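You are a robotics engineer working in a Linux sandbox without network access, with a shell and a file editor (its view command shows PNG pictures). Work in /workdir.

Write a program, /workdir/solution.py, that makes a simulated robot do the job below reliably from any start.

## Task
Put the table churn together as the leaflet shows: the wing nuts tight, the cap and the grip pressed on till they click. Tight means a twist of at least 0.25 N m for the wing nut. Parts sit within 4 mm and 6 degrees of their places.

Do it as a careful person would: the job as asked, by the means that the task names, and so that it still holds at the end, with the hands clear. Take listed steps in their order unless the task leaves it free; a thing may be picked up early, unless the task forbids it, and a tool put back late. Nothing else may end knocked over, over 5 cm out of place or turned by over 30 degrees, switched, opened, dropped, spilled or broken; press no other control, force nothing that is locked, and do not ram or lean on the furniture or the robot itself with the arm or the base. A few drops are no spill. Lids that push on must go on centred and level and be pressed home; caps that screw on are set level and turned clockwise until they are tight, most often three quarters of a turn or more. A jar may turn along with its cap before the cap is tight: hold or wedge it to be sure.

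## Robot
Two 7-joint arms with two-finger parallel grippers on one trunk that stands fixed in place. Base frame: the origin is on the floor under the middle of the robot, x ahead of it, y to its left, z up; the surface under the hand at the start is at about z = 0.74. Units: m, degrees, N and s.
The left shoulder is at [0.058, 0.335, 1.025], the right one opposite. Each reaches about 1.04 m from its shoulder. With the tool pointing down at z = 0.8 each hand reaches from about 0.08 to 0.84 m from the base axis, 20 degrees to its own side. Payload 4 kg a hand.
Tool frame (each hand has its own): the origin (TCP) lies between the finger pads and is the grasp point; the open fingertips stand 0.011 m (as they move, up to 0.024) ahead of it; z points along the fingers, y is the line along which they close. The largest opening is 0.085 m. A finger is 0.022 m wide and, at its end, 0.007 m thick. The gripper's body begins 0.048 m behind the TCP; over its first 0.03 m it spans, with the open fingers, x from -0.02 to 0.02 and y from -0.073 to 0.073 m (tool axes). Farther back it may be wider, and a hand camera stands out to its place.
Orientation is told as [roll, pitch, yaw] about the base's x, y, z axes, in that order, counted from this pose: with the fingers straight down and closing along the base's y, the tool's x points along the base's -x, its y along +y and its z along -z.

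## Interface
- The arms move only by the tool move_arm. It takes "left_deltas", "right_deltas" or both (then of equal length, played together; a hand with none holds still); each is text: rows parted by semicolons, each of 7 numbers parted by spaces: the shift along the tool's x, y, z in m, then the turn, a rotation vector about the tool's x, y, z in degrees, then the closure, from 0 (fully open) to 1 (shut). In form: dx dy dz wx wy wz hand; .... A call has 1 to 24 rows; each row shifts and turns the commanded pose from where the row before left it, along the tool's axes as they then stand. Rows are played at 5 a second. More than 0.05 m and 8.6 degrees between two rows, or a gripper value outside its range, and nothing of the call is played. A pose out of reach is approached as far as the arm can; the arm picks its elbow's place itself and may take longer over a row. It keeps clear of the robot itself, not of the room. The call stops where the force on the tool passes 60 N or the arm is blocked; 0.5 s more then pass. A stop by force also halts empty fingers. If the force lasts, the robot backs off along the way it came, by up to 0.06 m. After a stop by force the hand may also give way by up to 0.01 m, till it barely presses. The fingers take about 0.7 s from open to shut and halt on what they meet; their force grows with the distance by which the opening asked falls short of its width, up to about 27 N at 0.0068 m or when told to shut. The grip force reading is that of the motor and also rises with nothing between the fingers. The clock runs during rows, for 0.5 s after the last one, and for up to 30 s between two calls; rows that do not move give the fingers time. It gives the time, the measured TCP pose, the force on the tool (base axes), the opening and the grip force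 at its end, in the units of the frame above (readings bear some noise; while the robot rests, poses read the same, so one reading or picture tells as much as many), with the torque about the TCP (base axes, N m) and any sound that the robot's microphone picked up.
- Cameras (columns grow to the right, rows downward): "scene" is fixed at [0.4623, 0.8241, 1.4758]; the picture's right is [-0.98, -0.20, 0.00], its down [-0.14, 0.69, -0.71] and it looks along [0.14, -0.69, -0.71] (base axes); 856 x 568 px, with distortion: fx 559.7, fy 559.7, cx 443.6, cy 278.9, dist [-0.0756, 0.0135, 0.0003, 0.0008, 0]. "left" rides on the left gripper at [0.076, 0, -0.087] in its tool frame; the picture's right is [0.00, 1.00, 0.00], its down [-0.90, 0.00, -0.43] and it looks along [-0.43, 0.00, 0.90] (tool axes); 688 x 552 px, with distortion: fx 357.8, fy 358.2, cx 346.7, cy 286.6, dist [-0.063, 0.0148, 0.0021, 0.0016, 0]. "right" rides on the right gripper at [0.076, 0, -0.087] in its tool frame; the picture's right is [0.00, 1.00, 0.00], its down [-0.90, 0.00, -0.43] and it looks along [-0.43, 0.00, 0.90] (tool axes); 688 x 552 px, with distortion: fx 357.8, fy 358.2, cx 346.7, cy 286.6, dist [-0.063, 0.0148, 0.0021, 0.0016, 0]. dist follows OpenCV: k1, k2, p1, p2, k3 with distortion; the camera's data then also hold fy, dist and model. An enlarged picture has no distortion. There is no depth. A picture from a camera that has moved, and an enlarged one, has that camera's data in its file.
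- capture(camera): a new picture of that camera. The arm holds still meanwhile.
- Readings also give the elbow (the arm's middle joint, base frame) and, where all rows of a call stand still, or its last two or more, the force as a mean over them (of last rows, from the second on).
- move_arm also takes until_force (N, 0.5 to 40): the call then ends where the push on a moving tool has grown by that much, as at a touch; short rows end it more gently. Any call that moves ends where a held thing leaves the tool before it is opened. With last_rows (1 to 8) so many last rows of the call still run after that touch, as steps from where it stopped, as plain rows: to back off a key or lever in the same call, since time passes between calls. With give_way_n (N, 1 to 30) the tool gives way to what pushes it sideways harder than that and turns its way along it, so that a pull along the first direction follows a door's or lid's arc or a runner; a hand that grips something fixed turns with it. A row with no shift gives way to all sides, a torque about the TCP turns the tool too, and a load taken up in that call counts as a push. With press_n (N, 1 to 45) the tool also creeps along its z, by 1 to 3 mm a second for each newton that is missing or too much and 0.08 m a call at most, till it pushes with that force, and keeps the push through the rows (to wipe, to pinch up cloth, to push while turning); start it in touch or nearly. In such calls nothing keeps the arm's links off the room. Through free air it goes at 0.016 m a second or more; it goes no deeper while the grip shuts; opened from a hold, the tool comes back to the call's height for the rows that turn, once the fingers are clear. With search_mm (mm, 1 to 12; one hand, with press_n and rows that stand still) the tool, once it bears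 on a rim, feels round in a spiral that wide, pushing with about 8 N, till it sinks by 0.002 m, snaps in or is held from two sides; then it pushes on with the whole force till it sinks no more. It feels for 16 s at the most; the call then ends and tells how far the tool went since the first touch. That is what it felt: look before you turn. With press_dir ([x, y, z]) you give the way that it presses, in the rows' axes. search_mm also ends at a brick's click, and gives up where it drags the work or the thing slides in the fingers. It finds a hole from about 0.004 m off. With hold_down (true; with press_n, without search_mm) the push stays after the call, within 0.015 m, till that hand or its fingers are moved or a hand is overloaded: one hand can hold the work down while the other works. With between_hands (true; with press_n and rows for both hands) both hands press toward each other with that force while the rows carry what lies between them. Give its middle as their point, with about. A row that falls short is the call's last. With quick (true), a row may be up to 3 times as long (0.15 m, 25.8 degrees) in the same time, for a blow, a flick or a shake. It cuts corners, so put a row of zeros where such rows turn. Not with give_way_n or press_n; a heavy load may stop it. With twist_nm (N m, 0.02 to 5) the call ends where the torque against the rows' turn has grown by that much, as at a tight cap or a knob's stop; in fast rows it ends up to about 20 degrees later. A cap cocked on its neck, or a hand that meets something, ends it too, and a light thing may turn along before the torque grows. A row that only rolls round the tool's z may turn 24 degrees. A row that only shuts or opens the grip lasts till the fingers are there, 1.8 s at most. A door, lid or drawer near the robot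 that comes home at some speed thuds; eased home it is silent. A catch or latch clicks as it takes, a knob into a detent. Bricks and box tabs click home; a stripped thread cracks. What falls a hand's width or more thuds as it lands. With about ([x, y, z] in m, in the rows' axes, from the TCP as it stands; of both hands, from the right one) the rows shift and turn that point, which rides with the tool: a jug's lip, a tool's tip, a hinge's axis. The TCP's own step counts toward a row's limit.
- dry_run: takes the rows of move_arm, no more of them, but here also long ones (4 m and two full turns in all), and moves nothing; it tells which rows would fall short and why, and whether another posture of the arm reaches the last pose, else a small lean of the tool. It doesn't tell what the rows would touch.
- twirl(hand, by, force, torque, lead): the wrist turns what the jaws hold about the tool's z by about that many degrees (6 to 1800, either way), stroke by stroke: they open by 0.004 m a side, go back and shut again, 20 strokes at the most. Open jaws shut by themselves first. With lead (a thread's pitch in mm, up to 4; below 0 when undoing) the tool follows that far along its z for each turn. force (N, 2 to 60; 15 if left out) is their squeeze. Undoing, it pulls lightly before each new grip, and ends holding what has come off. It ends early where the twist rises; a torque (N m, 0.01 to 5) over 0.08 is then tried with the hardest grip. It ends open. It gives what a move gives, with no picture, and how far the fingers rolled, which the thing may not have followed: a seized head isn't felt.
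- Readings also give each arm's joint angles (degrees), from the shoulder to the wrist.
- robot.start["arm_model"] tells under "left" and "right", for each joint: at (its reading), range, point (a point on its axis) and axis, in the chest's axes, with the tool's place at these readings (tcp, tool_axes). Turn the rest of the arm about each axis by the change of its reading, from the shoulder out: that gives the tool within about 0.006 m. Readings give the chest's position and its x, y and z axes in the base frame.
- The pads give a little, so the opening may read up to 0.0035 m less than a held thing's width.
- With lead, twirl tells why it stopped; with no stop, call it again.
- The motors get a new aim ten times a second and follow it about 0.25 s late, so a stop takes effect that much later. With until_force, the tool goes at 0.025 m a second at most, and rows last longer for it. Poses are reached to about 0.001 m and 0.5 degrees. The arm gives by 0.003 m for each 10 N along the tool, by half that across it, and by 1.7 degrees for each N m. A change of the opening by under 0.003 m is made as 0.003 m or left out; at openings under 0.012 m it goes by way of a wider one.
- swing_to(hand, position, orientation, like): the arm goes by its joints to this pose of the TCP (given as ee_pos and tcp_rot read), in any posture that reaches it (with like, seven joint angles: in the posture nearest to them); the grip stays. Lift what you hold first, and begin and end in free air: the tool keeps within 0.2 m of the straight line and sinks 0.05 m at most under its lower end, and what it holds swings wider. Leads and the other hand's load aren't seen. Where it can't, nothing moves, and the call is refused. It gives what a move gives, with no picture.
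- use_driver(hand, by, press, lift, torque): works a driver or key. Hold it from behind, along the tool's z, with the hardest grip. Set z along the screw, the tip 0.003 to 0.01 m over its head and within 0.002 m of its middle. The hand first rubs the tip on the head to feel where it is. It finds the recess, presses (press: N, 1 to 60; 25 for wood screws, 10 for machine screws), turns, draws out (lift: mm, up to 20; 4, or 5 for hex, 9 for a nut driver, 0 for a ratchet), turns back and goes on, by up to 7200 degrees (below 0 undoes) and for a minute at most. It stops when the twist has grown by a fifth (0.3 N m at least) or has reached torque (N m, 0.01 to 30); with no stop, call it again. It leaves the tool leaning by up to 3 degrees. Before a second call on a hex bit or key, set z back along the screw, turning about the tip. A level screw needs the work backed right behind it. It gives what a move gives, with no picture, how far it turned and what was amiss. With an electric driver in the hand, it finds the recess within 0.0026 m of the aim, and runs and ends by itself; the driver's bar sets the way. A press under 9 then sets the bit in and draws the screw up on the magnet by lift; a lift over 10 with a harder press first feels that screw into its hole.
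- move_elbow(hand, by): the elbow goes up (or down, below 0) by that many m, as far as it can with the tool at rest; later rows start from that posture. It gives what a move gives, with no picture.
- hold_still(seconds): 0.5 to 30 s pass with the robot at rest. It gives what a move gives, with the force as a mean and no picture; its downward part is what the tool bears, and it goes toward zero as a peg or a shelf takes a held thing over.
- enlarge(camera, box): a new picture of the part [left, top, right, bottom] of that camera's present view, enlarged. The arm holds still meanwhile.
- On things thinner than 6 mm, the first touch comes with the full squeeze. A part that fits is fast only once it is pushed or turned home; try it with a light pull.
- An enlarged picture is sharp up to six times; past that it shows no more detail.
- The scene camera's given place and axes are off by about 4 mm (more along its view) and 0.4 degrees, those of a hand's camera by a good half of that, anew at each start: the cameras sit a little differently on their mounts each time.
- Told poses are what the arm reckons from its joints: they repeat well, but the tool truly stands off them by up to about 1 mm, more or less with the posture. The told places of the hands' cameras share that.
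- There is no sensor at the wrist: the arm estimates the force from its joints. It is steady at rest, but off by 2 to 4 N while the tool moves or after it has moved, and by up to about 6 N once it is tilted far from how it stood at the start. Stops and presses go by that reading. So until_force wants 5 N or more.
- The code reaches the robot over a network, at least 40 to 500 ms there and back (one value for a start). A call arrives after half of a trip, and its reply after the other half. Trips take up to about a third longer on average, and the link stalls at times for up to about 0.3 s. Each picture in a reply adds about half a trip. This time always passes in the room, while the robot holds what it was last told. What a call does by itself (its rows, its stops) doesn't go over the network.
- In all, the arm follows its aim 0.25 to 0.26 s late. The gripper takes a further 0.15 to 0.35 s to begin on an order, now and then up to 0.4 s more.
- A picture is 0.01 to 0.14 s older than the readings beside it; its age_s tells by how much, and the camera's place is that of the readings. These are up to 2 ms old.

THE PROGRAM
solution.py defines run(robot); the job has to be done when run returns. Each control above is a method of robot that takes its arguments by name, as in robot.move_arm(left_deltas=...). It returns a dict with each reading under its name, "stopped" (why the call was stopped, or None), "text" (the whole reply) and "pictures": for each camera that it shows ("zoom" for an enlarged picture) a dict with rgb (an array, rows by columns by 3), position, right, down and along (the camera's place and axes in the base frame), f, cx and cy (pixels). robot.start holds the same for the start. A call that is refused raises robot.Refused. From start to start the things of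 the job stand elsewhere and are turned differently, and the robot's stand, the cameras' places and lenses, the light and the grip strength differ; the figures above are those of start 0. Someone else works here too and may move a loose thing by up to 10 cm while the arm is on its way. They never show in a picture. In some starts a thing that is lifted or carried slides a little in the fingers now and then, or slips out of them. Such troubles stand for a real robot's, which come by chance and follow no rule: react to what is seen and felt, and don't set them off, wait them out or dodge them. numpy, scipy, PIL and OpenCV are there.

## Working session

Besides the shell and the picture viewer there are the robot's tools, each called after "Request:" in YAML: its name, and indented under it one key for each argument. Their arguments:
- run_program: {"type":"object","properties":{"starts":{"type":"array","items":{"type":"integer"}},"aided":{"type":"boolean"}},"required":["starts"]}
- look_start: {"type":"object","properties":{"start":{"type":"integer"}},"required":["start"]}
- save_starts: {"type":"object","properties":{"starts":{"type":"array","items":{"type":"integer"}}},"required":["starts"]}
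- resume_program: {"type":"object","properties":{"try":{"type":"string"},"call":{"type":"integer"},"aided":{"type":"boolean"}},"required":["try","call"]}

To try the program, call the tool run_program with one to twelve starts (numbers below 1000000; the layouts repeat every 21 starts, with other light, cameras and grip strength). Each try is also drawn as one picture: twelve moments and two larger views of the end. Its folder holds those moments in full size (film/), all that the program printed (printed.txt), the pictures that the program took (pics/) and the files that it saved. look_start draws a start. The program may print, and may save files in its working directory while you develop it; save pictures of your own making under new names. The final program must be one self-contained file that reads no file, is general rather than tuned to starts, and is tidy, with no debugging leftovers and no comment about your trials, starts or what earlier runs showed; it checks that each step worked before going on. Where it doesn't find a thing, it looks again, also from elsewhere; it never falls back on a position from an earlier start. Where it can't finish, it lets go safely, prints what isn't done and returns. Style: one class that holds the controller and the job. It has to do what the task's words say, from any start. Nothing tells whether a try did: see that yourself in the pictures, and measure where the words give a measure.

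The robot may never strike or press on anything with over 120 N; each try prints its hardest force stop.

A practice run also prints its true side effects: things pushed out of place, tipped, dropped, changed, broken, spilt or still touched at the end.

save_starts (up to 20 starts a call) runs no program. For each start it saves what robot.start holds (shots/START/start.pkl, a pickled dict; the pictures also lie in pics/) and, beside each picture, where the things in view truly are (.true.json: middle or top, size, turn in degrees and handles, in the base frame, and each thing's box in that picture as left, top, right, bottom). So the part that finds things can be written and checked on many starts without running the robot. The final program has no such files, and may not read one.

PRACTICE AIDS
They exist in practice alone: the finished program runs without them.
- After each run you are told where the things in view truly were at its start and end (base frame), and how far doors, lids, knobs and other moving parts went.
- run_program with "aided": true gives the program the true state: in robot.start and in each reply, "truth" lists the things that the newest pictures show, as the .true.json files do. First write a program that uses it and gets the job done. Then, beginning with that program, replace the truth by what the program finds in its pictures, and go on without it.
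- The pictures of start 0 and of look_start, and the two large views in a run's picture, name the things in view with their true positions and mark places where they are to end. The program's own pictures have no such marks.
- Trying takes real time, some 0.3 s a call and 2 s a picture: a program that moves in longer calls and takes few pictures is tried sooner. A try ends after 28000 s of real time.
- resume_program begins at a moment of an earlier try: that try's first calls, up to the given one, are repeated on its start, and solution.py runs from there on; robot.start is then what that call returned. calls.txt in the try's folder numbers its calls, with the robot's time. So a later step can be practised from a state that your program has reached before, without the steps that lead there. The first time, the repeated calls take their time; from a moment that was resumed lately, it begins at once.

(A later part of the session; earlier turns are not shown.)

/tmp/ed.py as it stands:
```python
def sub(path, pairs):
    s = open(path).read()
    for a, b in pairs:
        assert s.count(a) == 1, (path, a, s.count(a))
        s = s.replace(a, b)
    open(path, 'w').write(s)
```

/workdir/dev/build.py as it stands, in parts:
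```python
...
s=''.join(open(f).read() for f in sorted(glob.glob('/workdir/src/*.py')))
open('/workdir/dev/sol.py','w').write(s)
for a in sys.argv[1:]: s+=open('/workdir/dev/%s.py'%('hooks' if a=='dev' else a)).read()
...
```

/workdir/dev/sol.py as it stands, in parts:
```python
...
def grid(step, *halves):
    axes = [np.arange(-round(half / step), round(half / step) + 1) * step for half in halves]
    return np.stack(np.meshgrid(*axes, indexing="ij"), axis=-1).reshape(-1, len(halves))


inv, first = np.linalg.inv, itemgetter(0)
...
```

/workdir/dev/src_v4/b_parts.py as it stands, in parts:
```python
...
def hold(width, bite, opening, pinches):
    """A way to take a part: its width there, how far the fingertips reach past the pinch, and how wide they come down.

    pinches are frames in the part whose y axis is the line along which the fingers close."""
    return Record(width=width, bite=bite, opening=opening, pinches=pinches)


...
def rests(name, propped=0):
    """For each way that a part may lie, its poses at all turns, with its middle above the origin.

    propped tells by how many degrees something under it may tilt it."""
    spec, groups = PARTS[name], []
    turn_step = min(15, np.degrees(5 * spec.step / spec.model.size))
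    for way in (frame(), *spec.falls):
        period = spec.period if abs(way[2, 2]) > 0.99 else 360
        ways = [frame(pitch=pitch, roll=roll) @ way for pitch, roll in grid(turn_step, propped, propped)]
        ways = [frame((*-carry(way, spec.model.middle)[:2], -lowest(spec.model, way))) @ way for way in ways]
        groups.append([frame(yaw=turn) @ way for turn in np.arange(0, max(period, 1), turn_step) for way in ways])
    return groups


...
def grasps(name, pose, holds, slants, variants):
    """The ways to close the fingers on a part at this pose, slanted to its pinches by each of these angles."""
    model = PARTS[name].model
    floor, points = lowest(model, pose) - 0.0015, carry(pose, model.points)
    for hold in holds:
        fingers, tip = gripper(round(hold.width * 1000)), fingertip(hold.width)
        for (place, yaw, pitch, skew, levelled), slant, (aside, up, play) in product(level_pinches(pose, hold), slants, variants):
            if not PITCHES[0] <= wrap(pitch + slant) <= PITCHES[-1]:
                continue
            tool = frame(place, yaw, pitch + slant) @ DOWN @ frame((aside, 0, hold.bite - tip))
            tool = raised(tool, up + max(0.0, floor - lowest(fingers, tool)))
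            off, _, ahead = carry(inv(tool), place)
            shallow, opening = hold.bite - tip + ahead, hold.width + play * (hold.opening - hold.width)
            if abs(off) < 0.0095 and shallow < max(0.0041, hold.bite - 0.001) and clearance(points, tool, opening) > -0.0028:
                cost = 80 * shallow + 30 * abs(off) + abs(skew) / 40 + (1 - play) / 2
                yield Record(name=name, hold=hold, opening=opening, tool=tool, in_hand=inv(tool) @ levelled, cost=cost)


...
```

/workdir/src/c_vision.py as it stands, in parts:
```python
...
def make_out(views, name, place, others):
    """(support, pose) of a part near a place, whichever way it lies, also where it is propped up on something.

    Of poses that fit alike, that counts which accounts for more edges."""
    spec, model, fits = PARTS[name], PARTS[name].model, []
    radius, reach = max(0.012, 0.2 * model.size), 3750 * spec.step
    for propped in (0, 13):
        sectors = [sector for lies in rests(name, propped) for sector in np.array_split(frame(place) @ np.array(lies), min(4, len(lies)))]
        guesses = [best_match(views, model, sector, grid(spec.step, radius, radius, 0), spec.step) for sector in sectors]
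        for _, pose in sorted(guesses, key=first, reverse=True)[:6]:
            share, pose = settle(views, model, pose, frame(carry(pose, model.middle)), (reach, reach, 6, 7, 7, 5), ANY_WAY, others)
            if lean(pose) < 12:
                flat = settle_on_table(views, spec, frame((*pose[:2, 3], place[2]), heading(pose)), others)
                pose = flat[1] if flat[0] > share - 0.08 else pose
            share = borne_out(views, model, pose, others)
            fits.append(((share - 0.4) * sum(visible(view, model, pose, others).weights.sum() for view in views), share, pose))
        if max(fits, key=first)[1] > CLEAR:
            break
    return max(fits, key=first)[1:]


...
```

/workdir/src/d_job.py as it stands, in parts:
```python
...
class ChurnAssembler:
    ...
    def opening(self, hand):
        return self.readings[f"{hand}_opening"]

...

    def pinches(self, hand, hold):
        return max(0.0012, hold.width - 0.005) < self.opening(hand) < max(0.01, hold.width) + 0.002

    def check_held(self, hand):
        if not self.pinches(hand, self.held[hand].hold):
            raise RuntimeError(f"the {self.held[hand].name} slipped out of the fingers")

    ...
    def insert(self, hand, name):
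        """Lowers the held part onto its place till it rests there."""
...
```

```bash
cd /workdir && sed -n 461,930p src/d_job.py
```

```text
    def calibrate_camera(self, hand):
        """Finds how the hand's camera sits on its mount by looking into the tub at four turns of the wrist."""
        self.bring_tub_near(0.012)
        self.mount_error[hand] = np.zeros(6)
        self.fingers(hand, 0.085)
        self.travel(hand, self.pointing(hand, (*self.tub[:2, 3], 1.02), 20))
        self.find_tub(hand)
        views, poses, place = [], [], (*self.tub[:2, 3], 0.97)
        for wind in (20, 110, 200, 290):
            self.go(hand, self.pointing(hand, place, wind))
            views.append(self.look(hand))
            if not self.see_tub(hand, views[-1], self.tub):
                raise RuntimeError("the tub did not stay in view")
            poses.append(self.tub)
        error, pose = calibrate(views, SHAPES["tub"], poses)
        if min(support(correct(view, error), SHAPES["tub"], pose) for view in views) < FOUND:
            raise RuntimeError(f"the {hand} camera's views of the tub do not agree")
        self.mount_error[hand], self.tub = error, pose

    # ------------------------------------------------------------ picking up

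    def seize(self, hand, grasp):
        """Closes the fingers on a loose part, after a last look at it."""
        name = grasp.name
        back = frame((0, 0, carry(grasp.in_hand, PARTS[name].model.points)[:, 2].min() - fingertip(grasp.hold.width) - 0.02))
        before = self.loose.pop(name)
        self.fingers(hand, 0.085 if name == "can" else grasp.opening + 0.015)
        self.missed.append(grasp.tool)
        self.travel(hand, grasp.tool @ back)
        share, pose = self.confirm(hand, name, before)
        if share < (HINTED + FOUND) / 2:
            raise RuntimeError(f"the {name} is no longer where it was")
        self.handled.add(name)
        tool = pose @ inv(before) @ grasp.tool
        self.closure[hand] = 1 - grasp.opening / 0.085
        self.go(hand, tool @ back, exact=True)
        short = self.lower(hand, tool)
        if short > 0.005:
            raise RuntimeError(f"the fingers met something over the {name}")
        self.fingers(hand, 0)
        if not self.pinches(hand, grasp.hold):
            raise RuntimeError(f"the fingers missed the {name}")
        self.missed.pop()
        grasp.in_hand = frame((0, 0, max(0.0, short - 0.001))) @ grasp.in_hand

    def lift(self, hand, grasp):
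        """Takes hold of a loose part; one that lies on the churn is first eased off it."""
        pose, on_churn = self.loose[grasp.name], self.on_churn(grasp.name)
        self.seize(hand, grasp)
        if on_churn and not self.move(hand, self.tool(hand) @ frame((0, 0, -0.02)), step=0.005, until_force=9):
            self.fitted[grasp.name] = inv(self.tub) @ pose
            raise RuntimeError(f"the {grasp.name} does not come off the churn")
        self.held[hand] = grasp

    def on_churn(self, name):
        pose = self.loose.get(name)
        return pose is not None and apart(pose, self.tub) < (0.11 if pose[2, 3] > TABLE + 0.1 else 0.04)

    def grasp_to_fit(self, hand, name):
        """The best grasp with which an upright part can go straight onto its place, or None."""
        pose, obstacles, options = self.loose[name], self.obstacles(name), []
        seats = self.seats(name)
        for slants in [(0,)] + ([] if name in (*STUD_AT, *PUSH_FITS) else [(-15, 15), (-30, 30)]):
            if lean(pose) < 45 and least_cost(options) >= 1:
                found = list(grasps(name, pose, PARTS[name].holds[:1], slants, ROOMY + NARROW))
                at_seat = [min(self.seat_cost(hand, name, seat, grasp.in_hand) for seat in seats) for grasp in found]
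                for grasp, cost in zip(found, at_seat):
                    grasp.cost += self.effort(hand, grasp.tool, grasp, obstacles) + 2 * abs(grasp.in_hand[0, 2]) + cost - min(at_seat)
                options += found
        return self.feasible(hand, options)

    def grasps_to_shift(self, hand, name, pose):
        """The grasps with which a part at this pose can be stood up or moved to a free place."""
        obstacles, options = self.obstacles(name), []
        for variants in (ROOMY, SQUEEZED):
            if least_cost(options) >= 2:
                for grasp in grasps(name, pose, PARTS[name].holds, range(0, 360, 10 if lean(pose) > 45 else 20), variants):
                    grasp.cost += self.effort(hand, grasp.tool, grasp, obstacles) + landing(grasp)[0] + (1 + grasp.tool[2, 2])
                    options.append(grasp)
        return options

    def turn_can(self, hand):
        """Turns the toppled can on the spot, with the fingers astride it, till its mouth can be reached."""
        def turned(thing, by):
            return axis @ frame(yaw=by) @ inv(axis) @ thing

        pose, axis = self.loose["can"], frame(self.last["can"])
        turn = min((side * by for by in range(30, 181, 30) for side in (1, -1)),
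                   key=lambda by: least_cost(self.grasps_to_shift(hand, "can", turned(pose, by))) + abs(by) / 400)
        options = list(grasps("can", pose, [ASTRIDE_CAN], (60, 75, 90, 105, 120, 240, 255, 270, 285, 300), ROOMY))
        for grasp in options:
            grasp.cost += self.effort(hand, grasp.tool, grasp, self.obstacles("can")) + (1 + grasp.tool[2, 2]) * 5
            grasp.cost += 30 * self.strain(hand, turned(grasp.tool, turn)) + 3 * (not -10 < self.wind(hand, grasp.tool) + SIDES[hand] * turn < 330)
        grasp = self.feasible(hand, options)
        if grasp is None:
            raise RuntimeError("the can cannot be reached as it lies")
        self.seize(hand, grasp)
        self.move(hand, turned(self.tool(hand), turn), step=0.008)
        self.let_go(hand, grasp.opening)

    def pick_up(self, hand, name):
        """Takes a part so that it can go straight onto its place; one that is toppled, hemmed in or far off is shifted first."""
        for shifts_left in range(4, -1, -1):
            if not self.on_churn(name):
                self.find(hand, name)
            direct, shift = self.grasp_to_fit(hand, name), None
            if shifts_left and (direct is None or direct.cost > 1.5):
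                shift = self.feasible(hand, self.grasps_to_shift(hand, name, self.loose[name]))
            if direct is not None and (shift is None or shift.cost > direct.cost - 0.5):
                return self.lift(hand, direct)
            if shift is not None:
                self.lift(hand, shift)
                self.set_down(hand)
            elif shifts_left and name == "can":
                self.turn_can(hand)
            else:
                break
        self.loose.pop(name, None)
        raise RuntimeError(f"the {name} cannot be taken as it lies")

    def stands(self, hand):
        """The tool poses, with their costs, at which the held part can be set down on its tray."""
        grasp = self.held[hand]
        model, obstacles, tilted = PARTS[grasp.name].model, self.obstacles(grasp.name), landing(grasp)[1]
        around = cKDTree(obstacles[:, :2])
        places = [place for name, place in self.last.items() if name in LEAFLET and PARTS[name].hand == hand]
        if f"{hand} tray" in self.loose:
            places = carry(self.loose[f"{hand} tray"], grid(0.03, 0.06, 0.09, 0))
        for (x, y, _), wind in product(places, range(10, 320, 20)):
            tool = frame((x, y, TRAY_FLOOR), self.bearing(hand, frame((x, y, 0))) + SIDES[hand] * wind) @ tilted
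            pose, arm = tool @ grasp.in_hand, (np.array([x, y, 0]) - SHOULDERS[hand]) * [1, 1, 0]
            outward = arm / np.linalg.norm(arm)
            room = around.query(carry(pose, model.points[::4])[:, :2])[0].min() - 0.004
            awkward = abs(outward @ tool[:3, 2] - 0.5 * np.hypot(*tool[:2, 2])) + outward @ pose[:3, 2] * (lean(pose) > 60) / 2
            far = 30 * self.strain(hand, self.pointing(hand, (x, y, TABLE + 0.2), 90))
            blocked = sum(apart(tool, other) < 0.04 for other in self.missed)
            cost = self.effort(hand, tool, grasp, obstacles) + crowding(room, 0.03) / 2 + awkward / 2 + far + blocked
            yield Record(tool=tool, cost=min(cost, HOPELESS - 1 + cost / 100))

    def set_down(self, hand):
        """Lowers what the hand holds onto a free place till it is felt, and lets go."""
        grasp = self.held[hand]
        self.go(hand, self.above(hand, self.tool(hand)))
        for _ in range(3):
            stand = self.feasible(hand, self.stands(hand))
            if stand is None:
                raise RuntimeError(f"there is no place to set the {grasp.name} down")
            self.travel(hand, raised(stand.tool, 0.03))
            if self.lower(hand, raised(stand.tool, -0.012), 6) < 0.026:
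                break
            self.missed.append(stand.tool)
        self.last[grasp.name] = carry(self.tool(hand) @ grasp.in_hand, PARTS[grasp.name].model.middle)
        self.fitted.pop(grasp.name, None)
        self.let_go(hand, grasp.opening)

    # ------------------------------------------------------------ fitting

    def seats(self, name):
        """The poses that a part may take on the churn."""
        spec = PARTS[name]
        place, yaw = carry(self.tub, (STUD_AT.get(name, 0), 0, spec.seat)), heading(self.tub)
        under = {"dasher": "can", "lid": "can", "crank": "dasher", "cap": "dasher", "grip": "crank"}.get(name)
        if under in self.fitted:
            below = self.tub @ self.fitted[under]
            place[:2] = carry(below, {"can": (0, 0, 0.1), "dasher": (0, 0, 0.15), "crank": (CRANK_THROW, 0, 0.035)}[under])[:2]
            if name == "crank":
                yaw += wrap(heading(below) - yaw, 90)
        return [frame(place, yaw + turn) for turn in range(0, 360, {"dasher": 90, "bridge": 180, "crank": 180}.get(name, 15))]

    def seat_cost(self, hand, name, seat, in_hand):
        pose = seat @ inv(in_hand)
        cost = 100 * self.strain(hand, raised(pose, PARTS[name].entry + 0.01))
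        cost += abs(self.wind(hand, pose) - 60) / (200 if name in STUD_AT else 2000)
        if name == "can":
            cost += abs((inv(self.tub) @ pose)[0, 1]) / 2
        if name == "crank":
            cost += np.linalg.norm(self.to_wrist(hand, seat @ frame((CRANK_THROW, 0, 0)) @ DOWN)) - 0.5
        return cost

    def see_peg(self, hand, name):
        """Measures the stud, shaft or pin that a part goes onto."""
        if name in STUD_AT:
            model, pose, owner = SHAPES["stud"], self.tub @ frame((STUD_AT[name], 0, 0)), "tub"
        else:
            owner = "crank" if name == "grip" else "dasher"
            model, pose = SHAPES["crank" if name == "grip" else "shaft end"], self.tub @ self.fitted[owner]
        others = self.assembly(owner) + self.load(hand, self.tool(hand))
        pivot = frame(carry(pose, model.middle))
        span = (4, 4, 0, 0, 0, {"crank": 45, "grip": 8}.get(name, 0))
        share, found = settle([self.look_at(hand, model, pose)], model, pose, pivot, span, (5, 5, 0.3, 0.1, 0.1, 9), others)
        if share < HINTED:
            raise RuntimeError(f"the place of the {name} cannot be made out")
        if owner == "tub":
            self.tub = frame(carry(found, model.middle) - pivot[:3, 3]) @ self.tub
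        else:
            self.fitted[owner] = inv(self.tub) @ found

    def line_up(self, hand, name):
        """Brings the held part over its measured place; gives that place."""
        def hover(seat):
            return self.above(hand, seat @ inv(self.held[hand].in_hand))

        self.fitted.pop(name, None)
        for _ in range(3):
            seat = min(self.seats(name), key=lambda other: self.seat_cost(hand, name, other, self.held[hand].in_hand))
            clear_view = [frame((0, 0, -0.02), side * 60) if name == "bridge" else frame((-0.025, side * 0.035, 0)) for side in (1, -1)]
            self.travel(hand, min((hover(seat) @ aside for aside in clear_view),
                                  key=lambda pose: np.linalg.norm(self.to_wrist(hand, pose)) + abs(self.wind(hand, pose) - 160) / 3000
                                  + self.strain(hand, pose)))
            before = self.tub
            self.see_held(hand)
            self.find_tub(hand)
            if self.tub_strain(self.tub) > self.tub_strain(before) + 0.012:
                raise RuntimeError("the tub has been moved out of reach")
            if apart(before, self.tub) < 0.015:
                break
        if name in (*STUD_AT, "crank", *PUSH_FITS):
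            self.see_peg(hand, name)
        seat = min(self.seats(name), key=lambda other: abs(wrap(heading(other) - heading(seat))))
        self.travel(hand, hover(seat))
        self.see_held(hand)
        return seat

    def insert(self, hand, name):
        """Lowers the held part onto its place till it rests there."""
        spec = PARTS[name]
        for _ in range(3):
            seat = self.line_up(hand, name)
            self.fitted[name] = inv(self.tub) @ seat
            goal = seat @ inv(self.held[hand].in_hand)
            self.go(hand, raised(goal, spec.entry), exact=True)
            short = self.lower(hand, raised(goal, -0.006)) - 0.006
            self.check_held(hand)
            if short > spec.proud:
                short = self.wiggle(hand, raised(goal, -0.006), 3 if name == "crank" else 0.4) - 0.006
                self.check_held(hand)
            if -0.0045 < short < spec.proud:
                del self.held[hand]
                return
        raise RuntimeError(f"the {name} does not go onto its place")

    def wiggle(self, hand, goal, twist):
        """Eases a part that rests on an edge to all sides, and twists it by some degrees, till it sinks."""
        height = self.tool(hand)[2, 3] - goal[2, 3]
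        for x, y, turn in ((1, 0, 1), (-1, 0, -1), (0, 1, 2), (0, -1, -2)):
            aim = frame(goal[:3, 3] + [x * 0.0013, y * 0.0013, 0], turn * twist) @ frame(-goal[:3, 3]) @ goal
            self.move(hand, raised(aim, height + 0.002))
            if self.lower(hand, aim) < height - 0.003:
                return self.lower(hand, goal)
        return height

    def inspect(self, hand, name, proud):
        """Looks whether a part sits on its place, at most that much too high; if not, it counts as loose again."""
        spec, model = PARTS[name], PARTS[name].model
        self.fingers(hand, 0.085)
        place = (*(self.tub @ self.fitted[name])[:2, 3], self.safe_height(hand, DOWN) + 0.02)
        self.travel(hand, self.pointing(hand, place, np.clip(self.wind(hand, self.tool(hand)), 10, 310)))
        self.find_tub(hand)
        pose, others = self.tub @ self.fitted[name], self.assembly(name)
        view, pivot = self.look_at(hand, model, pose, 0.02), frame(carry(pose, model.middle))
        turn = 90 if name in STUD_AT else 10 if spec.period else 0
        share, found = settle([view], model, pose, pivot, (4, 4, 1000 * proud, 0, 0, turn), ANY_WAY, others)
        if share < CLEAR:
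            wide = settle([view], model, raised(pose, 0.012), raised(pivot, 0.012), (15, 15, 15, 10, 10, turn), ANY_WAY, others)
            share, found = wide if wide[0] > share + 0.05 else (share, found)
        seat = self.seats(name)[0]
        askew = lean(found) > 5 or name == "bridge" and abs(wrap(heading(found) - heading(seat), 180)) > 3
        if share > HINTED and apart(found, seat) < 0.004 and -0.003 < (found - seat)[2, 3] < proud and not askew:
            self.fitted[name] = inv(self.tub) @ found
            return True
        del self.fitted[name]
        if share > FOUND:
            self.note(name, found)
        return False

    def press_home(self, hand, limit):
        """Pushes straight down till the push reaches the limit (N) or the fingers slide, then eases off.

        It ends early, and tells so, once it has pushed on firmly after a click."""
        floor, home = self.tool(hand)[2, 3] - 0.006, False
        for _ in range(24):
            clicked = "snap" in self.heard or "click" in self.heard
            self.play(hand, [(0, 0, 0.001, 0, 0, 0)] * 2)
            home = clicked and self.push(hand) > 12
            if home or self.push(hand) > limit or self.tool(hand)[2, 3] < floor:
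                break
        self.play(hand, [(0, 0, -GIVE * max(0.0, self.push(hand) - 3), 0, 0, 0)])
        return home

    def press_with_fingertips(self, hand, name):
        """Presses on a part's top with the shut fingers, harder than the grip can push; tells whether it went home."""
        top = carry(self.tub @ self.fitted[name], (0, 0, PARTS[name].model.points[:, 2].max() + fingertip(0.01)))
        pose = self.pointing(hand, top, self.wind(hand, self.tool(hand)))
        self.fingers(hand, 0)
        self.travel(hand, raised(pose, 0.015), exact=True)
        home = self.lower(hand, raised(pose, -0.005)) > 0.001 and self.press_home(hand, 50)
        self.let_go(hand, 0)
        return home

    def screw_down(self, hand, name):
        """Turns the nut in the fingers half a turn at a time till it is tight."""
        spec, start, idle = PARTS[name], self.tool(hand), []
        seated = self.tub[2, 3] + spec.seat + hold_height(name)
        for stroke in range(1, 19):
            if self.stroke(hand, np.median(idle) if len(idle) > 3 else 0.1):
                self.fitted[name] = frame((STUD_AT[name], 0, spec.seat), heading(self.tool(hand)) - heading(self.tub))
                self.let_go(hand, 0.05)
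                return
            idle.append(self.twist(hand))
            self.fingers(hand, 0.05)
            self.play(hand, [(0, 0, 0, 0, 0, -22.5)] * 8)
            axis = frame((*start[:2, 3], max(seated, start[2, 3] - stroke * THREAD_PITCH / 2)), heading(self.tool(hand))) @ DOWN
            if np.linalg.norm((axis - self.tool(hand))[:3, 3]) > 0.0012:
                self.move(hand, axis)
            self.fingers(hand, 0)
            if not self.pinches(hand, spec.holds[0]):
                break
        raise RuntimeError(f"the {name} did not get tight")

    def stroke(self, hand, idle):
        """Turns the nut to the end of the wrist's stroke; tells whether it got tight on the way.

        idle is the twist that the arm reads while the nut runs free."""
        for _ in range(5):
            left = 240 - self.wind(hand, self.tool(hand))
            count = int(np.ceil(left / 15))
            if left < 2 or self.play(hand, [np.array([0, 0, THREAD_PITCH / 360, 0, 0, 1]) * left / count] * count, twist_nm=0.35):
                break
            if self.tighten(hand, idle):
                return True
        return self.twist(hand) - idle > 0.2 and self.tighten(hand, idle)

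    def tighten(self, hand, idle):
        """Turns on in small steps; tells whether the nut took well over the twist that counts as tight."""
        twists = []
        while len(twists) < 16 and (len(twists) < 7 or max(twists[-2:]) > 0.15):
            self.play(hand, [(0, 0, 0, 0, 0, 1.5)] * 2)
            twists.append(self.twist(hand) - idle)
            if twists[-1] > 2.5 * TIGHT or sum(twist > 1.6 * TIGHT for twist in twists) >= 3:
                return True
        return np.median(twists[-7:]) > 1.1 * TIGHT

    def fit(self, name):
        """One step of the leaflet, taken up from wherever the part is now."""
        spec, hand = PARTS[name], PARTS[name].hand
        if name in self.done:
            return
        self.bring_tub_near(0.012)
        in_place = name in self.fitted and self.inspect(hand, name, spec.proud)
        if not in_place:
            self.pick_up(hand, name)
            self.heard = ""
            self.insert(hand, name)
        if name in STUD_AT:
            if in_place:
                self.loose[name] = self.tub @ self.fitted[name]
                self.seize(hand, min(grasps(name, self.loose[name], spec.holds[:1], (0,), ROOMY),
                                     key=lambda grasp: abs(self.wind(hand, grasp.tool) - 100)))
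            self.screw_down(hand, name)
        elif name in PUSH_FITS:
            home = not in_place and self.press_home(hand, 22)
            self.let_go(hand, spec.holds[0].opening)
            if not (home or self.press_with_fingertips(hand, name)):
                raise RuntimeError(f"the {name} did not click")
        elif not in_place:
            self.let_go(hand, spec.holds[0].opening - 0.008)
            if not self.inspect(hand, name, spec.proud):
                raise RuntimeError(f"the {name} does not sit on its place")
        self.done.add(name)
        if name in STUD_AT:
            self.fingers(hand, 0.085)
            self.travel(hand, self.pointing(hand, (*self.tub[:2, 3], self.safe_height(hand, DOWN) + 0.04), 60))
            self.find_tub(hand)

    def square_crank(self):
        """Turns the crank by its grip till it stands across the bridge, as the leaflet shows it."""
        hand, usual = "right", PARTS["grip"].holds[0]
        self.bring_tub_near(0.012)
        for _ in range(3):
            self.fingers(hand, 0.085)
            over = carry(self.tub @ self.fitted["crank"], (CRANK_THROW / 2, 0, 0))
            self.travel(hand, self.pointing(hand, (*over[:2], self.safe_height(hand, DOWN) + 0.02), 130))
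            self.find_tub(hand)
            crank = self.see_crank(hand)
            if abs(wrap(heading(crank) - heading(self.tub) - 90, 180)) < 3:
                return
            hub = frame(crank[:3, 3])
            height = PARTS["grip"].seat - PARTS["crank"].seat + hold_height("grip")
            start = self.pointing(hand, carry(hub @ frame(yaw=heading(crank)), (CRANK_THROW, 0, height)), 130)
            turn = min((wrap(heading(self.tub) + side - heading(crank)) for side in (90, -90)),
                       key=lambda by: np.linalg.norm(self.to_wrist(hand, hub @ frame(yaw=by) @ inv(hub) @ start)) + abs(by) / 500)
            self.fingers(hand, usual.opening)
            self.travel(hand, raised(start, 0.04), exact=True)
            self.lower(hand, start)
            self.fingers(hand, 0)
            if self.pinches(hand, usual):
                play = np.copysign(CRANK_PLAY, turn)
                about = [float(value) for value in carry(inv(self.tool(hand)), hub[:3, 3]) * [1, 1, 0]]
                self.play(hand, [(0, 0, 0, 0, 0, -(turn + play) / 18)] * 18 + [np.zeros(6)] * 2 + [(0, 0, 0, 0, 0, play / 2)] * 2, about=about)
                self.swing_crank(hub @ frame(yaw=turn) @ inv(hub))
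            self.let_go(hand, usual.opening)
        raise RuntimeError("the crank does not stand across the bridge")

    def swing_crank(self, change):
        for name in ("crank", "grip"):
            self.fitted[name] = inv(self.tub) @ change @ self.tub @ self.fitted[name]

    def see_crank(self, hand):
        """Measures how the crank stands on the finished churn."""
        model, pose = SHAPES["crank"], self.tub @ self.fitted["crank"]
        view, pivot = self.look_at(hand, model, pose, 0.03), frame(pose[:3, 3])
        for turn in (12, 180):
            share, found = settle([view], model, pose, pivot, (3, 3, 0, 0, 0, turn), (3, 3, 1, 1, 1, 9), self.assembly("crank"))
            if share > FOUND:
                self.swing_crank(found @ inv(pose))
                return found
        raise RuntimeError("the crank cannot be made out")

    # ------------------------------------------------------------ the job

    def attempt(self, step, *arguments):
        """Does a step, and after a mishap frees the hand and does it again."""
        for _ in range(9):
            try:
                step(*arguments)
                return True
            except (RuntimeError, self.robot.Refused) as trouble:
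                print(f"Trouble: {trouble}")
                self.free_hand()
        return False

    def free_hand(self):
        """Sets down whatever the working hand still carries and draws it up, open."""
        hand = self.working
        for _ in range(2 if hand else 0):
            try:
                if hand in self.held:
                    self.fingers(hand, 0)
                    self.last[self.held[hand].name] = self.tool(hand)[:3, 3]
                if hand in self.held and self.opening(hand) > 0.0012:
                    self.set_down(hand)
                else:
                    self.let_go(hand, 0 if self.opening(hand) < 0.0012 else min(0.085, self.opening(hand) + 0.015))
                return
            except (RuntimeError, self.robot.Refused) as trouble:
                print(f"Trouble: {trouble}")

    def run(self):
        steps = [*[(f"readying the {hand} arm", self.straighten, hand) for hand in SIDES],
                 ("bringing the tub within reach", self.bring_tub_near),
                 *[(f"setting up the {hand} camera", self.calibrate_camera, hand) for hand in ("right", "left")],
                 *[(f"the {name}", self.fit, name) for name in LEAFLET],
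                 ("turning the crank across the bridge", self.square_crank)]
        while steps and self.attempt(*steps[0][1:]):
            steps.pop(0)
        if self.working:
            self.attempt(self.park, self.working)
        print("Not done: " + ", ".join(step[0] for step in steps) if steps else "The churn is put together.")


def run(robot):
    ChurnAssembler(robot).run()
```

```bash
cd /workdir && cat > /tmp/e1.py <<'EOF'
import sys; sys.path.insert(0,'/workdir/dev')
from ed import sub
sub('/workdir/src/b_parts.py',[
("for pitch, roll in grid(turn_step, propped, propped)]","for pitch, roll in grid(max(turn_step, propped / 2), propped, propped)]"),
("yield Record(name=name, hold=hold, opening=opening, tool=tool, in_hand=inv(tool) @ levelled, cost=cost)",
 "yield Record(name=name, hold=hold, opening=opening, skew=skew, tool=tool, in_hand=inv(tool) @ levelled, cost=cost)"),
])
sub('/workdir/src/c_vision.py',[("for propped in (0, 13):","for propped in (0, 13, 26):")])
sub('/workdir/src/d_job.py',[
("""    def pinches(self, hand, hold):
        return max(0.0012, hold.width - 0.005) < self.opening(hand) < max(0.01, hold.width) + 0.002
""","""    def pinches(self, hand, hold, skew=0.0):
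        \"\"\"Whether the shut fingers stand as wide as they should on a hold that is skewed by so many degrees.\"\"\"
        return max(0.0012, hold.width - 0.005) < self.opening(hand) < max(0.01, hold.width) + 0.002 + abs(skew) / 4000
"""),
("if not self.pinches(hand, self.held[hand].hold):","if not self.pinches(hand, self.held[hand].hold, self.held[hand].skew):"),
("if not self.pinches(hand, grasp.hold):","if not self.pinches(hand, grasp.hold, grasp.skew):"),
])
EOF
python3 /tmp/e1.py && python3 dev/build.py dev && cat dev/hooks.py && cat dev/sum.sh && nproc
```

```text
# ======== development only
import pickle, time, traceback
np.set_printoptions(precision=1, suppress=True, linewidth=200)
_DEV = Record(n=0, me=None, truth={}, now=[], t0=time.time())
def _p(pose): return '%s y%.1f l%.1f' % (pose[:3, 3] * 1000, heading(pose), lean(pose))
def _name(model): return [k for k, v in SHAPES.items() if v is model][0]
def _log(*a): print('%6.1f' % _DEV.me.readings['clock'], *a)
def _draw(view, seen):
    im = np.clip(255 * (view.image[..., ::-1] / 255) ** 0.8, 0, 255).astype(np.uint8).copy()
    for p, n in zip(seen.pixels, seen.normals):
        a, b = p + 1j * n * 1.5, p - 1j * n * 1.5
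        cv2.line(im, (int(a.real * 16), int(a.imag * 16)), (int(b.real * 16), int(b.imag * 16)), (0, 255, 0), 1, cv2.LINE_AA, 4)
    return im
_settle, _search = settle, search
_quiet = [False]
def settle(views, model, pose, pivot, span, leeway, others=()):
    share, found = _settle(views, model, pose, pivot, span, leeway, others); view = views[0]
    if not _quiet[0]:
        _DEV.n += 1
        d = inv(pivot) @ found @ inv(pose) @ pivot
        _log('  fit#%d v%d %s %.2f' % (_DEV.n, view.id, _name(model), share), _p(found), 'moved', d[:3, 3] * 1000, Rotation.from_matrix(d[:3, :3]).as_rotvec(degrees=True))
        cv2.imwrite('f%03d.jpg' % _DEV.n, _draw(view, visible(view, model, found, others)))
        pickle.dump((view.id, _name(model), pose, pivot, span, leeway, [(_name(m), p) for m, p in others]), open('f%03d.pkl' % _DEV.n, 'wb'))
    return share, found
_make_out = make_out
def make_out(views, name, place, others):
    _quiet[0] = True; t = time.process_time()
    try: share, found = _make_out(views, name, place, others)
    finally: _quiet[0] = False
    _DEV.n += 1; model = PARTS[name].model
    pickle.dump(([v.id for v in views], name, place, [(_name(m), p) for m, p in others], share, found), open('m%03d.pkl' % _DEV.n, 'wb'))
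    _log('  STUDY#%d v%s %s %.2f %.0fs' % (_DEV.n, [v.id for v in views], name, share, time.process_time() - t), '' if found is None else '%s mid %s' % (_p(found), carry(found, model.middle) * 1000))
    _true(name)
    return share, found
def _true(name):
    for t in _DEV.now:
        if t['name'].endswith(name.split()[-1]) and t['centre'][2] < 0.87: _log('  TRUE', t['name'], t['centre'], t['yaw'], t['tilt'])
def search(view, spec, lies, places):
    _quiet[0] = True; t = time.process_time(); model = spec.model
    try: fits = _search(view, spec, lies, places)
    finally: _quiet[0] = False
    if fits: _log('  search v%d %s %.1fs' % (view.id, _name(model), time.process_time() - t), ' | '.join('%.2f %s' % (s, _p(p)) for s, p in fits[:2]))
    return fits
class Dev(ChurnAssembler):
    views = 0; shut_at = 0
    def take(self, reply):
        if reply.get('stopped'): _log('  STOP', reply['stopped'][:110])
        if reply.get('heard'): _log('  HEARD', reply['heard'])
        if 'out of reach' in reply['text']: _log('  REACH', [l for l in reply['text'].split('\n') if 'out of reach' in l][0][:120])
        for t in reply.get('truth') or []: _DEV.truth[t['name'] + ('%.1f' % t['centre'][2] if 'nut' in t['name'] else '')] = t
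        if reply.get('truth'): _DEV.now = reply['truth']
        r = super().take(reply)
        if 'left the tool' in (reply.get('stopped') or ''):
            h = 'left' if '(left' in reply['stopped'] else 'right'
            _log('  SLIP', self.held[h].name if h in self.held else '?', 'since shut %.1f' % (self.readings['clock'] - self.shut_at), self.state(h), 'grip', self.readings[h + '_finger_force'])
        return r
    def view_of(self, hand, picture):
        v = super().view_of(hand, picture); self.views += 1; v.id = self.views
        pickle.dump(({**picture, 'rgb': cv2.imencode('.jpg', picture['rgb'], [1, 97])[1]}, self.tool(hand), self.opening(hand), self.mount_error[hand]), open('v%03d.pkl' % v.id, 'wb'))
        return v
    def state(self, h):
        r = self.readings
        return 'tcp %s F %s Mz %.2f o %.1f J %s' % (_p(self.tool(h) @ DOWN), np.array(r[h + '_contact_force']), r[h + '_moment'][2], r[h + '_opening'] * 1000, [int(j) for j in r[h + '_joint angles']])
    def lower(self, hand, goal, force=7):
        e = (self.tool(hand) - goal)[:3, 3] * 1000
        r = super().lower(hand, goal, force); _log('  lower from', e, 'to', (self.tool(hand) - goal)[:3, 3] * 1000, self.state(hand)); return r
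    def play(self, hand, rows, **k):
        r = super().play(hand, rows, **k)
        if 'twist_nm' in k or (len(rows) == 2 and np.any(rows[1])) or 'about' in k: _log('  play', self.state(hand))
        return r
    def fingers(self, hand, width):
        super().fingers(hand, width)
        if width == 0 and hand not in self.held: self.shut_at = self.readings['clock']; _log('  shut', self.state(hand))
    def calibrate_camera(self, hand):
        super().calibrate_camera(hand); e = self.mount_error[hand]; _log('  cal', e[:3] * 1000, (np.degrees(e[3:]) * 100).round(), _p(self.tub))
    def lift(self, hand, g):
        ih, tool, name = g.in_hand, g.tool, g.name
        _log('  LIFT', name, _p(self.loose[name]), 'hold', [h is g.hold for h in PARTS[name].holds].index(True), 'tool', _p(tool @ DOWN), 'wind %.0f pitch %.0f slant %.0f open %.0f cost %.2f land %.2f' % (self.wind(hand, tool), np.degrees(np.arcsin(tool[2, 0])), np.degrees(np.arctan2(ih[0, 2], -ih[2, 2])), g.opening * 1000, g.cost, landing(g)[0])); super().lift(hand, g)
    def can_travel(self, hand, goal):
        r = super().can_travel(hand, goal)
        if not r: _log('  dry run refuses', _p(goal @ DOWN), 'wind %.0f pitch %.0f' % (self.wind(hand, goal), np.degrees(np.arcsin(goal[2, 0]))))
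        return r
    def feasible(self, hand, options):
        t = time.process_time(); options = list(options); r = super().feasible(hand, options)
        _log('  options', len(options), 'best %.2f' % min([o.cost for o in options], default=99), 'took', None if r is None else '%.2f' % r.cost, 'cpu %.0f' % time.process_time()); return r
    def straighten(self, hand):
        j = self.joints(hand); super().straighten(hand)
        if np.abs(j - self.joints(hand)).max() > 5: _log('  SWING', hand, j, self.joints(hand))
    def slide_tub(self, hand, goal):
        _log('  slide', hand, _p(self.tub), '->', _p(goal), 'strain %.3f -> %.3f' % (self.tub_strain(self.tub), self.tub_strain(goal))); super().slide_tub(hand, goal)
    def attempt(self, step, *a):
        _log('=== ', step.__name__, *a, 'real %.0f cpu %.0f' % (time.time() - _DEV.t0, time.process_time()))
        r = super().attempt(step, *a)
        if a and _DEV.truth and a[0] in PARTS:
            for k, t in _DEV.truth.items():
                if a[0].split()[-1] == t['name'].split()[-1] or 'tub' in k: _log('  TRUE', k, t['centre'], t['yaw'], t['tilt'], t['foot_top_z'])
        return r
def run(robot):
    _DEV.me = Dev(robot)
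    try: _DEV.me.run()
    except Exception: traceback.print_exc(); print(traceback.format_exc())
    print('-' * 2500)
#!/bin/bash
# sum.sh runs... : troubles and twist readings
for r in "$@"; do echo "## $r $(grep -E '^ *[0-9.]+ ===  park' $r/printed.txt | awk '{print $1}')"; grep -E "Trouble|SLIP|Not done|REACH|slide|Traceback|Error" $r/printed.txt | sed -e 's/out of reach, approached as far as the arm can//; s/  */ /g' | cut -c1-${W:-140}
awk '/===/{p=($4=="first"||$4=="second"); if(s)print s; s=p?"  "$4":":""; n=0} p&&/torque grew/{s=s" |"; n=1} p&&n&&/ play /{for(i=1;i<=NF;i++) if($i=="Mz") s=s" "$(i+1)} p&&/TRUE churn/{s=s" tub "$8}' $r/printed.txt | cut -c1-200; done
2
```

Request:
run_program:
  starts: [100,101,102,103,104,105,106,107,108,109,110]
  aided: false

```text
start 100: the program ran to its end; ended at 1101 s after 514 calls; force stops 0; side effects: none; picture: runs/029_start100/film.png
truly, at the start (base frame, m): churn tub middle [0.381, 0.018, 0.825], turned -67.0 degrees; cream can middle [0.563, 0.363, 0.796], turned -86.0 degrees; dasher middle [0.496, 0.262, 0.826], turned -66.0 degrees; can lid middle [0.418, 0.355, 0.757], turned -86.0 degrees; red bridge middle [0.473, -0.203, 0.751], turned 11.0 degrees; black crank middle [0.394, -0.341, 0.766], turned -98.0 degrees; wing nut middle [0.569, -0.256, 0.754], turned -9.0 degrees; wing nut middle [0.581, -0.321, 0.754], turned 21.0 degrees; shaft cap middle [0.488, -0.288, 0.752], turned 32.0 degrees; wooden grip middle [0.525, -0.325, 0.756], turned 17.0 degrees; crank tray middle [0.486, -0.272, 0.747], turned -79.0 degrees; cream can tray middle [0.497, 0.313, 0.747], turned -86.0 degrees
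truly, at the end (base frame, m): churn tub middle [0.38, 0.018, 0.825], turned -69.0 degrees; cream can middle [0.38, 0.019, 0.806], turned 28.0 degrees; dasher middle [0.379, 0.019, 0.84], turned -157.0 degrees; can lid middle [0.379, 0.019, 0.864], turned -83.0 degrees; red bridge middle [0.38, 0.02, 0.889], turned -68.0 degrees; black crank middle [0.355, 0.009, 0.918], turned -159.0 degrees; wing nut middle [0.346, 0.105, 0.906], turned -32.0 degrees; wing nut middle [0.414, -0.068, 0.906], turned 134.0 degrees; shaft cap middle [0.379, 0.019, 0.92], turned -50.0 degrees; wooden grip middle [0.327, -0.001, 0.934], turned 159.0 degrees; cream can tray middle [0.497, 0.313, 0.747], turned -86.0 degrees; crank tray middle [0.487, -0.271, 0.747], turned -79.0 degrees
------------------------------------------------------------------------------------------------------------------------------------------------------------------------------------------------------------------------------------------------------------------------------------------------------------------------------------------------------------------------------------------------------------------------------------------------------------------------------------------------------------------------------------------------------------------------------------------------------------------------------------------------------------------------------------------------------------------------------------------------------------------------------------------------------------------------------------------------------------------------------------------------------------------------------------------------------------------------------------------------------------------------------------------------------------------------------------------------------------------------------------------------------------------------------------------------------------------------------------------------------------------------------------------------------------------------------------------------------------------------------------------------------------------------------------------------------------------------------------------------------------------------------------------------------------------------------------------------------------------------------------------------------------------------------------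---------------------------------------------------------------------------------------------------------------------------------------------------------------------------------------------------------------------------------------------------------------------------------------------------------------------------------------------------------------------------------------------------------------------------------------------------------------------------------------------------------------------------------------------------------------------------------------------------------------------------------------------------------------------------------------------------------------------------------------------------------------------------------------------------------------------------------------------------------------------------------------------------------------

start 101: the program ran to its end; ended at 886 s after 488 calls; force stops 0; side effects: none; picture: runs/029_start101/film.png
truly, at the start (base frame, m): churn tub middle [0.552, -0.074, 0.825], turned 90.0 degrees; cream can middle [0.571, 0.296, 0.796], turned -77.0 degrees; dasher middle [0.519, 0.187, 0.826], turned -57.0 degrees; can lid middle [0.429, 0.266, 0.757], turned -77.0 degrees; red bridge middle [0.532, -0.298, 0.751], turned -2.0 degrees; black crank middle [0.462, -0.365, 0.766], turned 32.0 degrees; wing nut middle [0.614, -0.371, 0.754], turned -22.0 degrees; wing nut middle [0.612, -0.437, 0.754], turned 8.0 degrees; shaft cap middle [0.477, -0.432, 0.752], turned 125.0 degrees; wooden grip middle [0.527, -0.434, 0.767], turned -92.0 degrees; crank tray middle [0.529, -0.368, 0.747], turned -92.0 degrees; cream can tray middle [0.513, 0.237, 0.747], turned -77.0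 degrees
truly, at the end (base frame, m): churn tub middle [0.552, -0.074, 0.825], turned 78.0 degrees; cream can middle [0.552, -0.074, 0.806], turned 2.0 degrees; dasher middle [0.553, -0.074, 0.84], turned 75.0 degrees; can lid middle [0.553, -0.073, 0.864], turned -72.0 degrees; red bridge middle [0.552, -0.073, 0.889], turned -101.0 degrees; black crank middle [0.528, -0.068, 0.918], turned 166.0 degrees; wing nut middle [0.533, -0.165, 0.906], turned -69.0 degrees; shaft cap middle [0.553, -0.074, 0.92], turned -137.0 degrees; wooden grip middle [0.499, -0.061, 0.934], turned -16.0 degrees; crank tray middle [0.529, -0.368, 0.747], turned -92.0 degrees; cream can tray middle [0.513, 0.237, 0.747], turned -77.0 degrees
--------------------------------------------------------------------------------------------------------------------------------------------------------------------------------------------------------------------------------------------------------------------------------------------------------------------------------------------------------------------------------------------------------------------------------------------------------------------------------------------------------------------------------------------------------------------------------------------------------------------------------------------------------------------------------------------------------------------------------------------------------------------------------------------------------------------------------------------------------------------------------------------------------------------------------------------------------------------------------------------------------------------------------------------------------------------------------------------------------------------------------------------------------------------------------------------------------------------------------------------------------------------------------------------------------------------------------------------------------------------------------------------------------------------------------------------------------------------------------------------------------------------------------------------------------------------------------------------------------------------------------------------------------------------------------------------------------------------------------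-------------------------------------------------------------------------------------------------------------------------------------------------------------------------------------------------------------------------------------------------------------------------------------------------------------------------------------------------------------------------------------------------------------------------------------------------------------------------------------------------------------------------------------------------------------------------------------------------------------------------------------------------------------------------------------------------------------------------------------------------------------------------------------------------------------------------------------------------------------------

start 102: the program ran to its end; ended at 1019 s after 577 calls; force stops 0; side effects: none; picture: runs/029_start102/film.png
truly, at the start (base frame, m): churn tub middle [0.642, 0.105, 0.825], turned 13.0 degrees; cream can middle [0.672, 0.461, 0.796], turned -94.0 degrees; dasher middle [0.59, 0.372, 0.826], turned -74.0 degrees; can lid middle [0.528, 0.475, 0.757], turned -94.0 degrees; red bridge middle [0.653, -0.118, 0.751], turned -13.0 degrees; black crank middle [0.534, -0.241, 0.766], turned 90.0 degrees; wing nut middle [0.72, -0.205, 0.754], turned -33.0 degrees; wing nut middle [0.705, -0.27, 0.754], turned -3.0 degrees; shaft cap middle [0.603, -0.168, 0.752], turned -136.0 degrees; wooden grip middle [0.588, -0.239, 0.756], turned 140.0 degrees; cream can tray middle [0.599, 0.421, 0.747], turned -94.0 degrees; crank tray middle [0.637, -0.186, 0.747], turned -103.0 degrees
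truly, at the end (base frame, m): churn tub middle [0.537, 0.09, 0.825], turned -47.0 degrees; cream can middle [0.538, 0.09, 0.806], turned 23.0 degrees; dasher middle [0.538, 0.089, 0.84], turned 42.0 degrees; can lid middle [0.538, 0.09, 0.864], turned -99.0 degrees; red bridge middle [0.537, 0.09, 0.889], turned -47.0 degrees; black crank middle [0.519, 0.072, 0.918], turned -137.0 degrees; wing nut middle [0.473, 0.158, 0.906], turned -44.0 degrees; wing nut middle [0.601, 0.022, 0.906], turned -52.0 degrees; shaft cap middle [0.538, 0.089, 0.92], turned -65.0 degrees; wooden grip middle [0.497, 0.052, 0.934], turned -34.0 degrees; cream can tray middle [0.599, 0.421, 0.747], turned -94.0 degrees; crank tray middle [0.637, -0.186, 0.747], turned -103.0 degrees
---------------------------------------------------------------------------------------------------------------------------------------------------------------------------------------------------------------------------------------------------------------------------------------------------------------------------------------------------------------------------------------------------------------------------------------------------------------------------------------------------------------------------------------------------------------------------------------------------------------------------------------------------------------------------------------------------------------------------------------------------------------------------------------------------------------------------------------------------------------------------------------------------------------------------------------------------------------------------------------------------------------------------------------------------------------------------------------------------------------------------------------------------------------------------------------------------------------------------------------------------------------------------------------------------------------------------------------------------------------------------------------------------------------------------------------------------------------------------------------------------------------------------------------------------------------------------------------------------------------------------------------------------------------------------------------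------------------------------------------------------------------------------------------------------------------------------------------------------------------------------------------------------------------------------------------------------------------------------------------------------------------------------------------------------------------------------------------------------------------------------------------------------------------------------------------------------------------------------------------------------------------------------------------------------------------------------------------------------------------------------------------------------------------------------------------------------------------------------------------------------------------------------------------------------------------------------------------------------------

start 103: the program ran to its end; ended at 1072 s after 544 calls; force stops 0; side effects: none; picture: runs/029_start103/film.png
truly, at the start (base frame, m): churn tub middle [0.585, -0.066, 0.825], turned -161.0 degrees; cream can middle [0.614, 0.353, 0.796], turned -71.0 degrees; dasher middle [0.575, 0.239, 0.826], turned -51.0 degrees; can lid middle [0.476, 0.308, 0.757], turned -71.0 degrees; red bridge middle [0.56, -0.258, 0.751], turned -1.0 degrees; black crank middle [0.484, -0.366, 0.766], turned 90.0 degrees; wing nut middle [0.644, -0.329, 0.754], turned -21.0 degrees; wing nut middle [0.643, -0.395, 0.754], turned 9.0 degrees; shaft cap middle [0.581, -0.334, 0.752], turned 32.0 degrees; wooden grip middle [0.443, -0.355, 0.756], turned 147.0 degrees; crank tray middle [0.559, -0.328, 0.747], turned -91.0 degrees; cream can tray middle [0.563, 0.288, 0.747], turned -71.0 degrees
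truly, at the end (base frame, m): churn tub middle [0.555, -0.047, 0.825], turned -178.0 degrees; cream can middle [0.555, -0.049, 0.806], turned -70.0 degrees; dasher middle [0.555, -0.048, 0.84], turned 91.0 degrees; can lid middle [0.555, -0.047, 0.864], turned -70.0 degrees; red bridge middle [0.554, -0.047, 0.889], turned 1.0 degrees; black crank middle [0.556, -0.074, 0.918], turned -88.0 degrees; wing nut middle [0.648, -0.045, 0.906], turned -70.0 degrees; wing nut middle [0.462, -0.05, 0.906], turned 129.0 degrees; shaft cap middle [0.555, -0.048, 0.92], turned 75.0 degrees; wooden grip middle [0.557, -0.103, 0.934], turned -25.0 degrees; crank tray middle [0.559, -0.327, 0.747], turned -91.0 degrees; cream can tray middle [0.563, 0.288, 0.747], turned -71.0 degrees
-----------------------------------------------------------------------------------------------------------------------------------------------------------------------------------------------------------------------------------------------------------------------------------------------------------------------------------------------------------------------------------------------------------------------------------------------------------------------------------------------------------------------------------------------------------------------------------------------------------------------------------------------------------------------------------------------------------------------------------------------------------------------------------------------------------------------------------------------------------------------------------------------------------------------------------------------------------------------------------------------------------------------------------------------------------------------------------------------------------------------------------------------------------------------------------------------------------------------------------------------------------------------------------------------------------------------------------------------------------------------------------------------------------------------------------------------------------------------------------------------------------------------------------------------------------------------------------------------------------------------------------------------------------------------------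----------------------------------------------------------------------------------------------------------------------------------------------------------------------------------------------------------------------------------------------------------------------------------------------------------------------------------------------------------------------------------------------------------------------------------------------------------------------------------------------------------------------------------------------------------------------------------------------------------------------------------------------------------------------------------------------------------------------------------------------------------------------------------------------------------------------------------------------------------------------------------------------------------------------

start 104: the program ran to its end; ended at 862 s after 489 calls; force stops 0; side effects: none; picture: runs/029_start104/film.png
truly, at the start (base frame, m): churn tub middle [0.696, -0.041, 0.825], turned 126.0 degrees; cream can middle [0.721, 0.31, 0.796], turned -84.0 degrees; dasher middle [0.655, 0.209, 0.826], turned -64.0 degrees; can lid middle [0.576, 0.299, 0.757], turned -84.0 degrees; red bridge middle [0.66, -0.25, 0.751], turned 0.0 degrees; black crank middle [0.589, -0.339, 0.766], turned 91.0 degrees; wing nut middle [0.745, -0.32, 0.754], turned -20.0 degrees; wing nut middle [0.745, -0.386, 0.754], turned 10.0 degrees; shaft cap middle [0.683, -0.342, 0.752], turned -172.0 degrees; wooden grip middle [0.66, -0.386, 0.767], turned -90.0 degrees; cream can tray middle [0.655, 0.259, 0.747], turned -84.0 degrees; crank tray middle [0.66, -0.32, 0.747], turned -90.0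 degrees
truly, at the end (base frame, m): churn tub middle [0.592, -0.009, 0.825], turned 118.0 degrees; cream can middle [0.592, -0.01, 0.806], turned 14.0 degrees; dasher middle [0.593, -0.009, 0.84], turned 28.0 degrees; can lid middle [0.593, -0.009, 0.864], turned -55.0 degrees; red bridge middle [0.593, -0.009, 0.889], turned -62.0 degrees; black crank middle [0.57, -0.021, 0.918], turned -152.0 degrees; wing nut middle [0.549, 0.073, 0.906], turned -60.0 degrees; wing nut middle [0.636, -0.091, 0.906], turned 123.0 degrees; shaft cap middle [0.593, -0.009, 0.92], turned -33.0 degrees; wooden grip middle [0.544, -0.035, 0.934], turned 2.0 degrees; crank tray middle [0.66, -0.32, 0.747], turned -90.0 degrees; cream can tray middle [0.655, 0.259, 0.747], turned -84.0 degrees
------------------------------------------------------------------------------------------------------------------------------------------------------------------------------------------------------------------------------------------------------------------------------------------------------------------------------------------------------------------------------------------------------------------------------------------------------------------------------------------------------------------------------------------------------------------------------------------------------------------------------------------------------------------------------------------------------------------------------------------------------------------------------------------------------------------------------------------------------------------------------------------------------------------------------------------------------------------------------------------------------------------------------------------------------------------------------------------------------------------------------------------------------------------------------------------------------------------------------------------------------------------------------------------------------------------------------------------------------------------------------------------------------------------------------------------------------------------------------------------------------------------------------------------------------------------------------------------------------------------------------------------------------------------------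---------------------------------------------------------------------------------------------------------------------------------------------------------------------------------------------------------------------------------------------------------------------------------------------------------------------------------------------------------------------------------------------------------------------------------------------------------------------------------------------------------------------------------------------------------------------------------------------------------------------------------------------------------------------------------------------------------------------------------------------------------------------------------------------------------------------------------------------------------------------------------------------------------------------------

start 105: the program ran to its end; ended at 888 s after 478 calls; force stops 0; side effects: none; picture: runs/029_start105/film.png
truly, at the start (base frame, m): churn tub middle [0.628, 0.126, 0.825], turned 102.0 degrees; cream can middle [0.701, 0.454, 0.796], turned -94.0 degrees; dasher middle [0.62, 0.364, 0.826], turned -74.0 degrees; can lid middle [0.557, 0.467, 0.757], turned -94.0 degrees; red bridge middle [0.604, -0.098, 0.751], turned 13.0 degrees; black crank middle [0.521, -0.215, 0.766], turned 134.0 degrees; wing nut middle [0.703, -0.147, 0.754], turned -7.0 degrees; wing nut middle [0.718, -0.211, 0.754], turned 23.0 degrees; shaft cap middle [0.619, -0.188, 0.752], turned -96.0 degrees; wooden grip middle [0.636, -0.231, 0.767], turned -77.0 degrees; crank tray middle [0.62, -0.167, 0.747], turned -77.0 degrees
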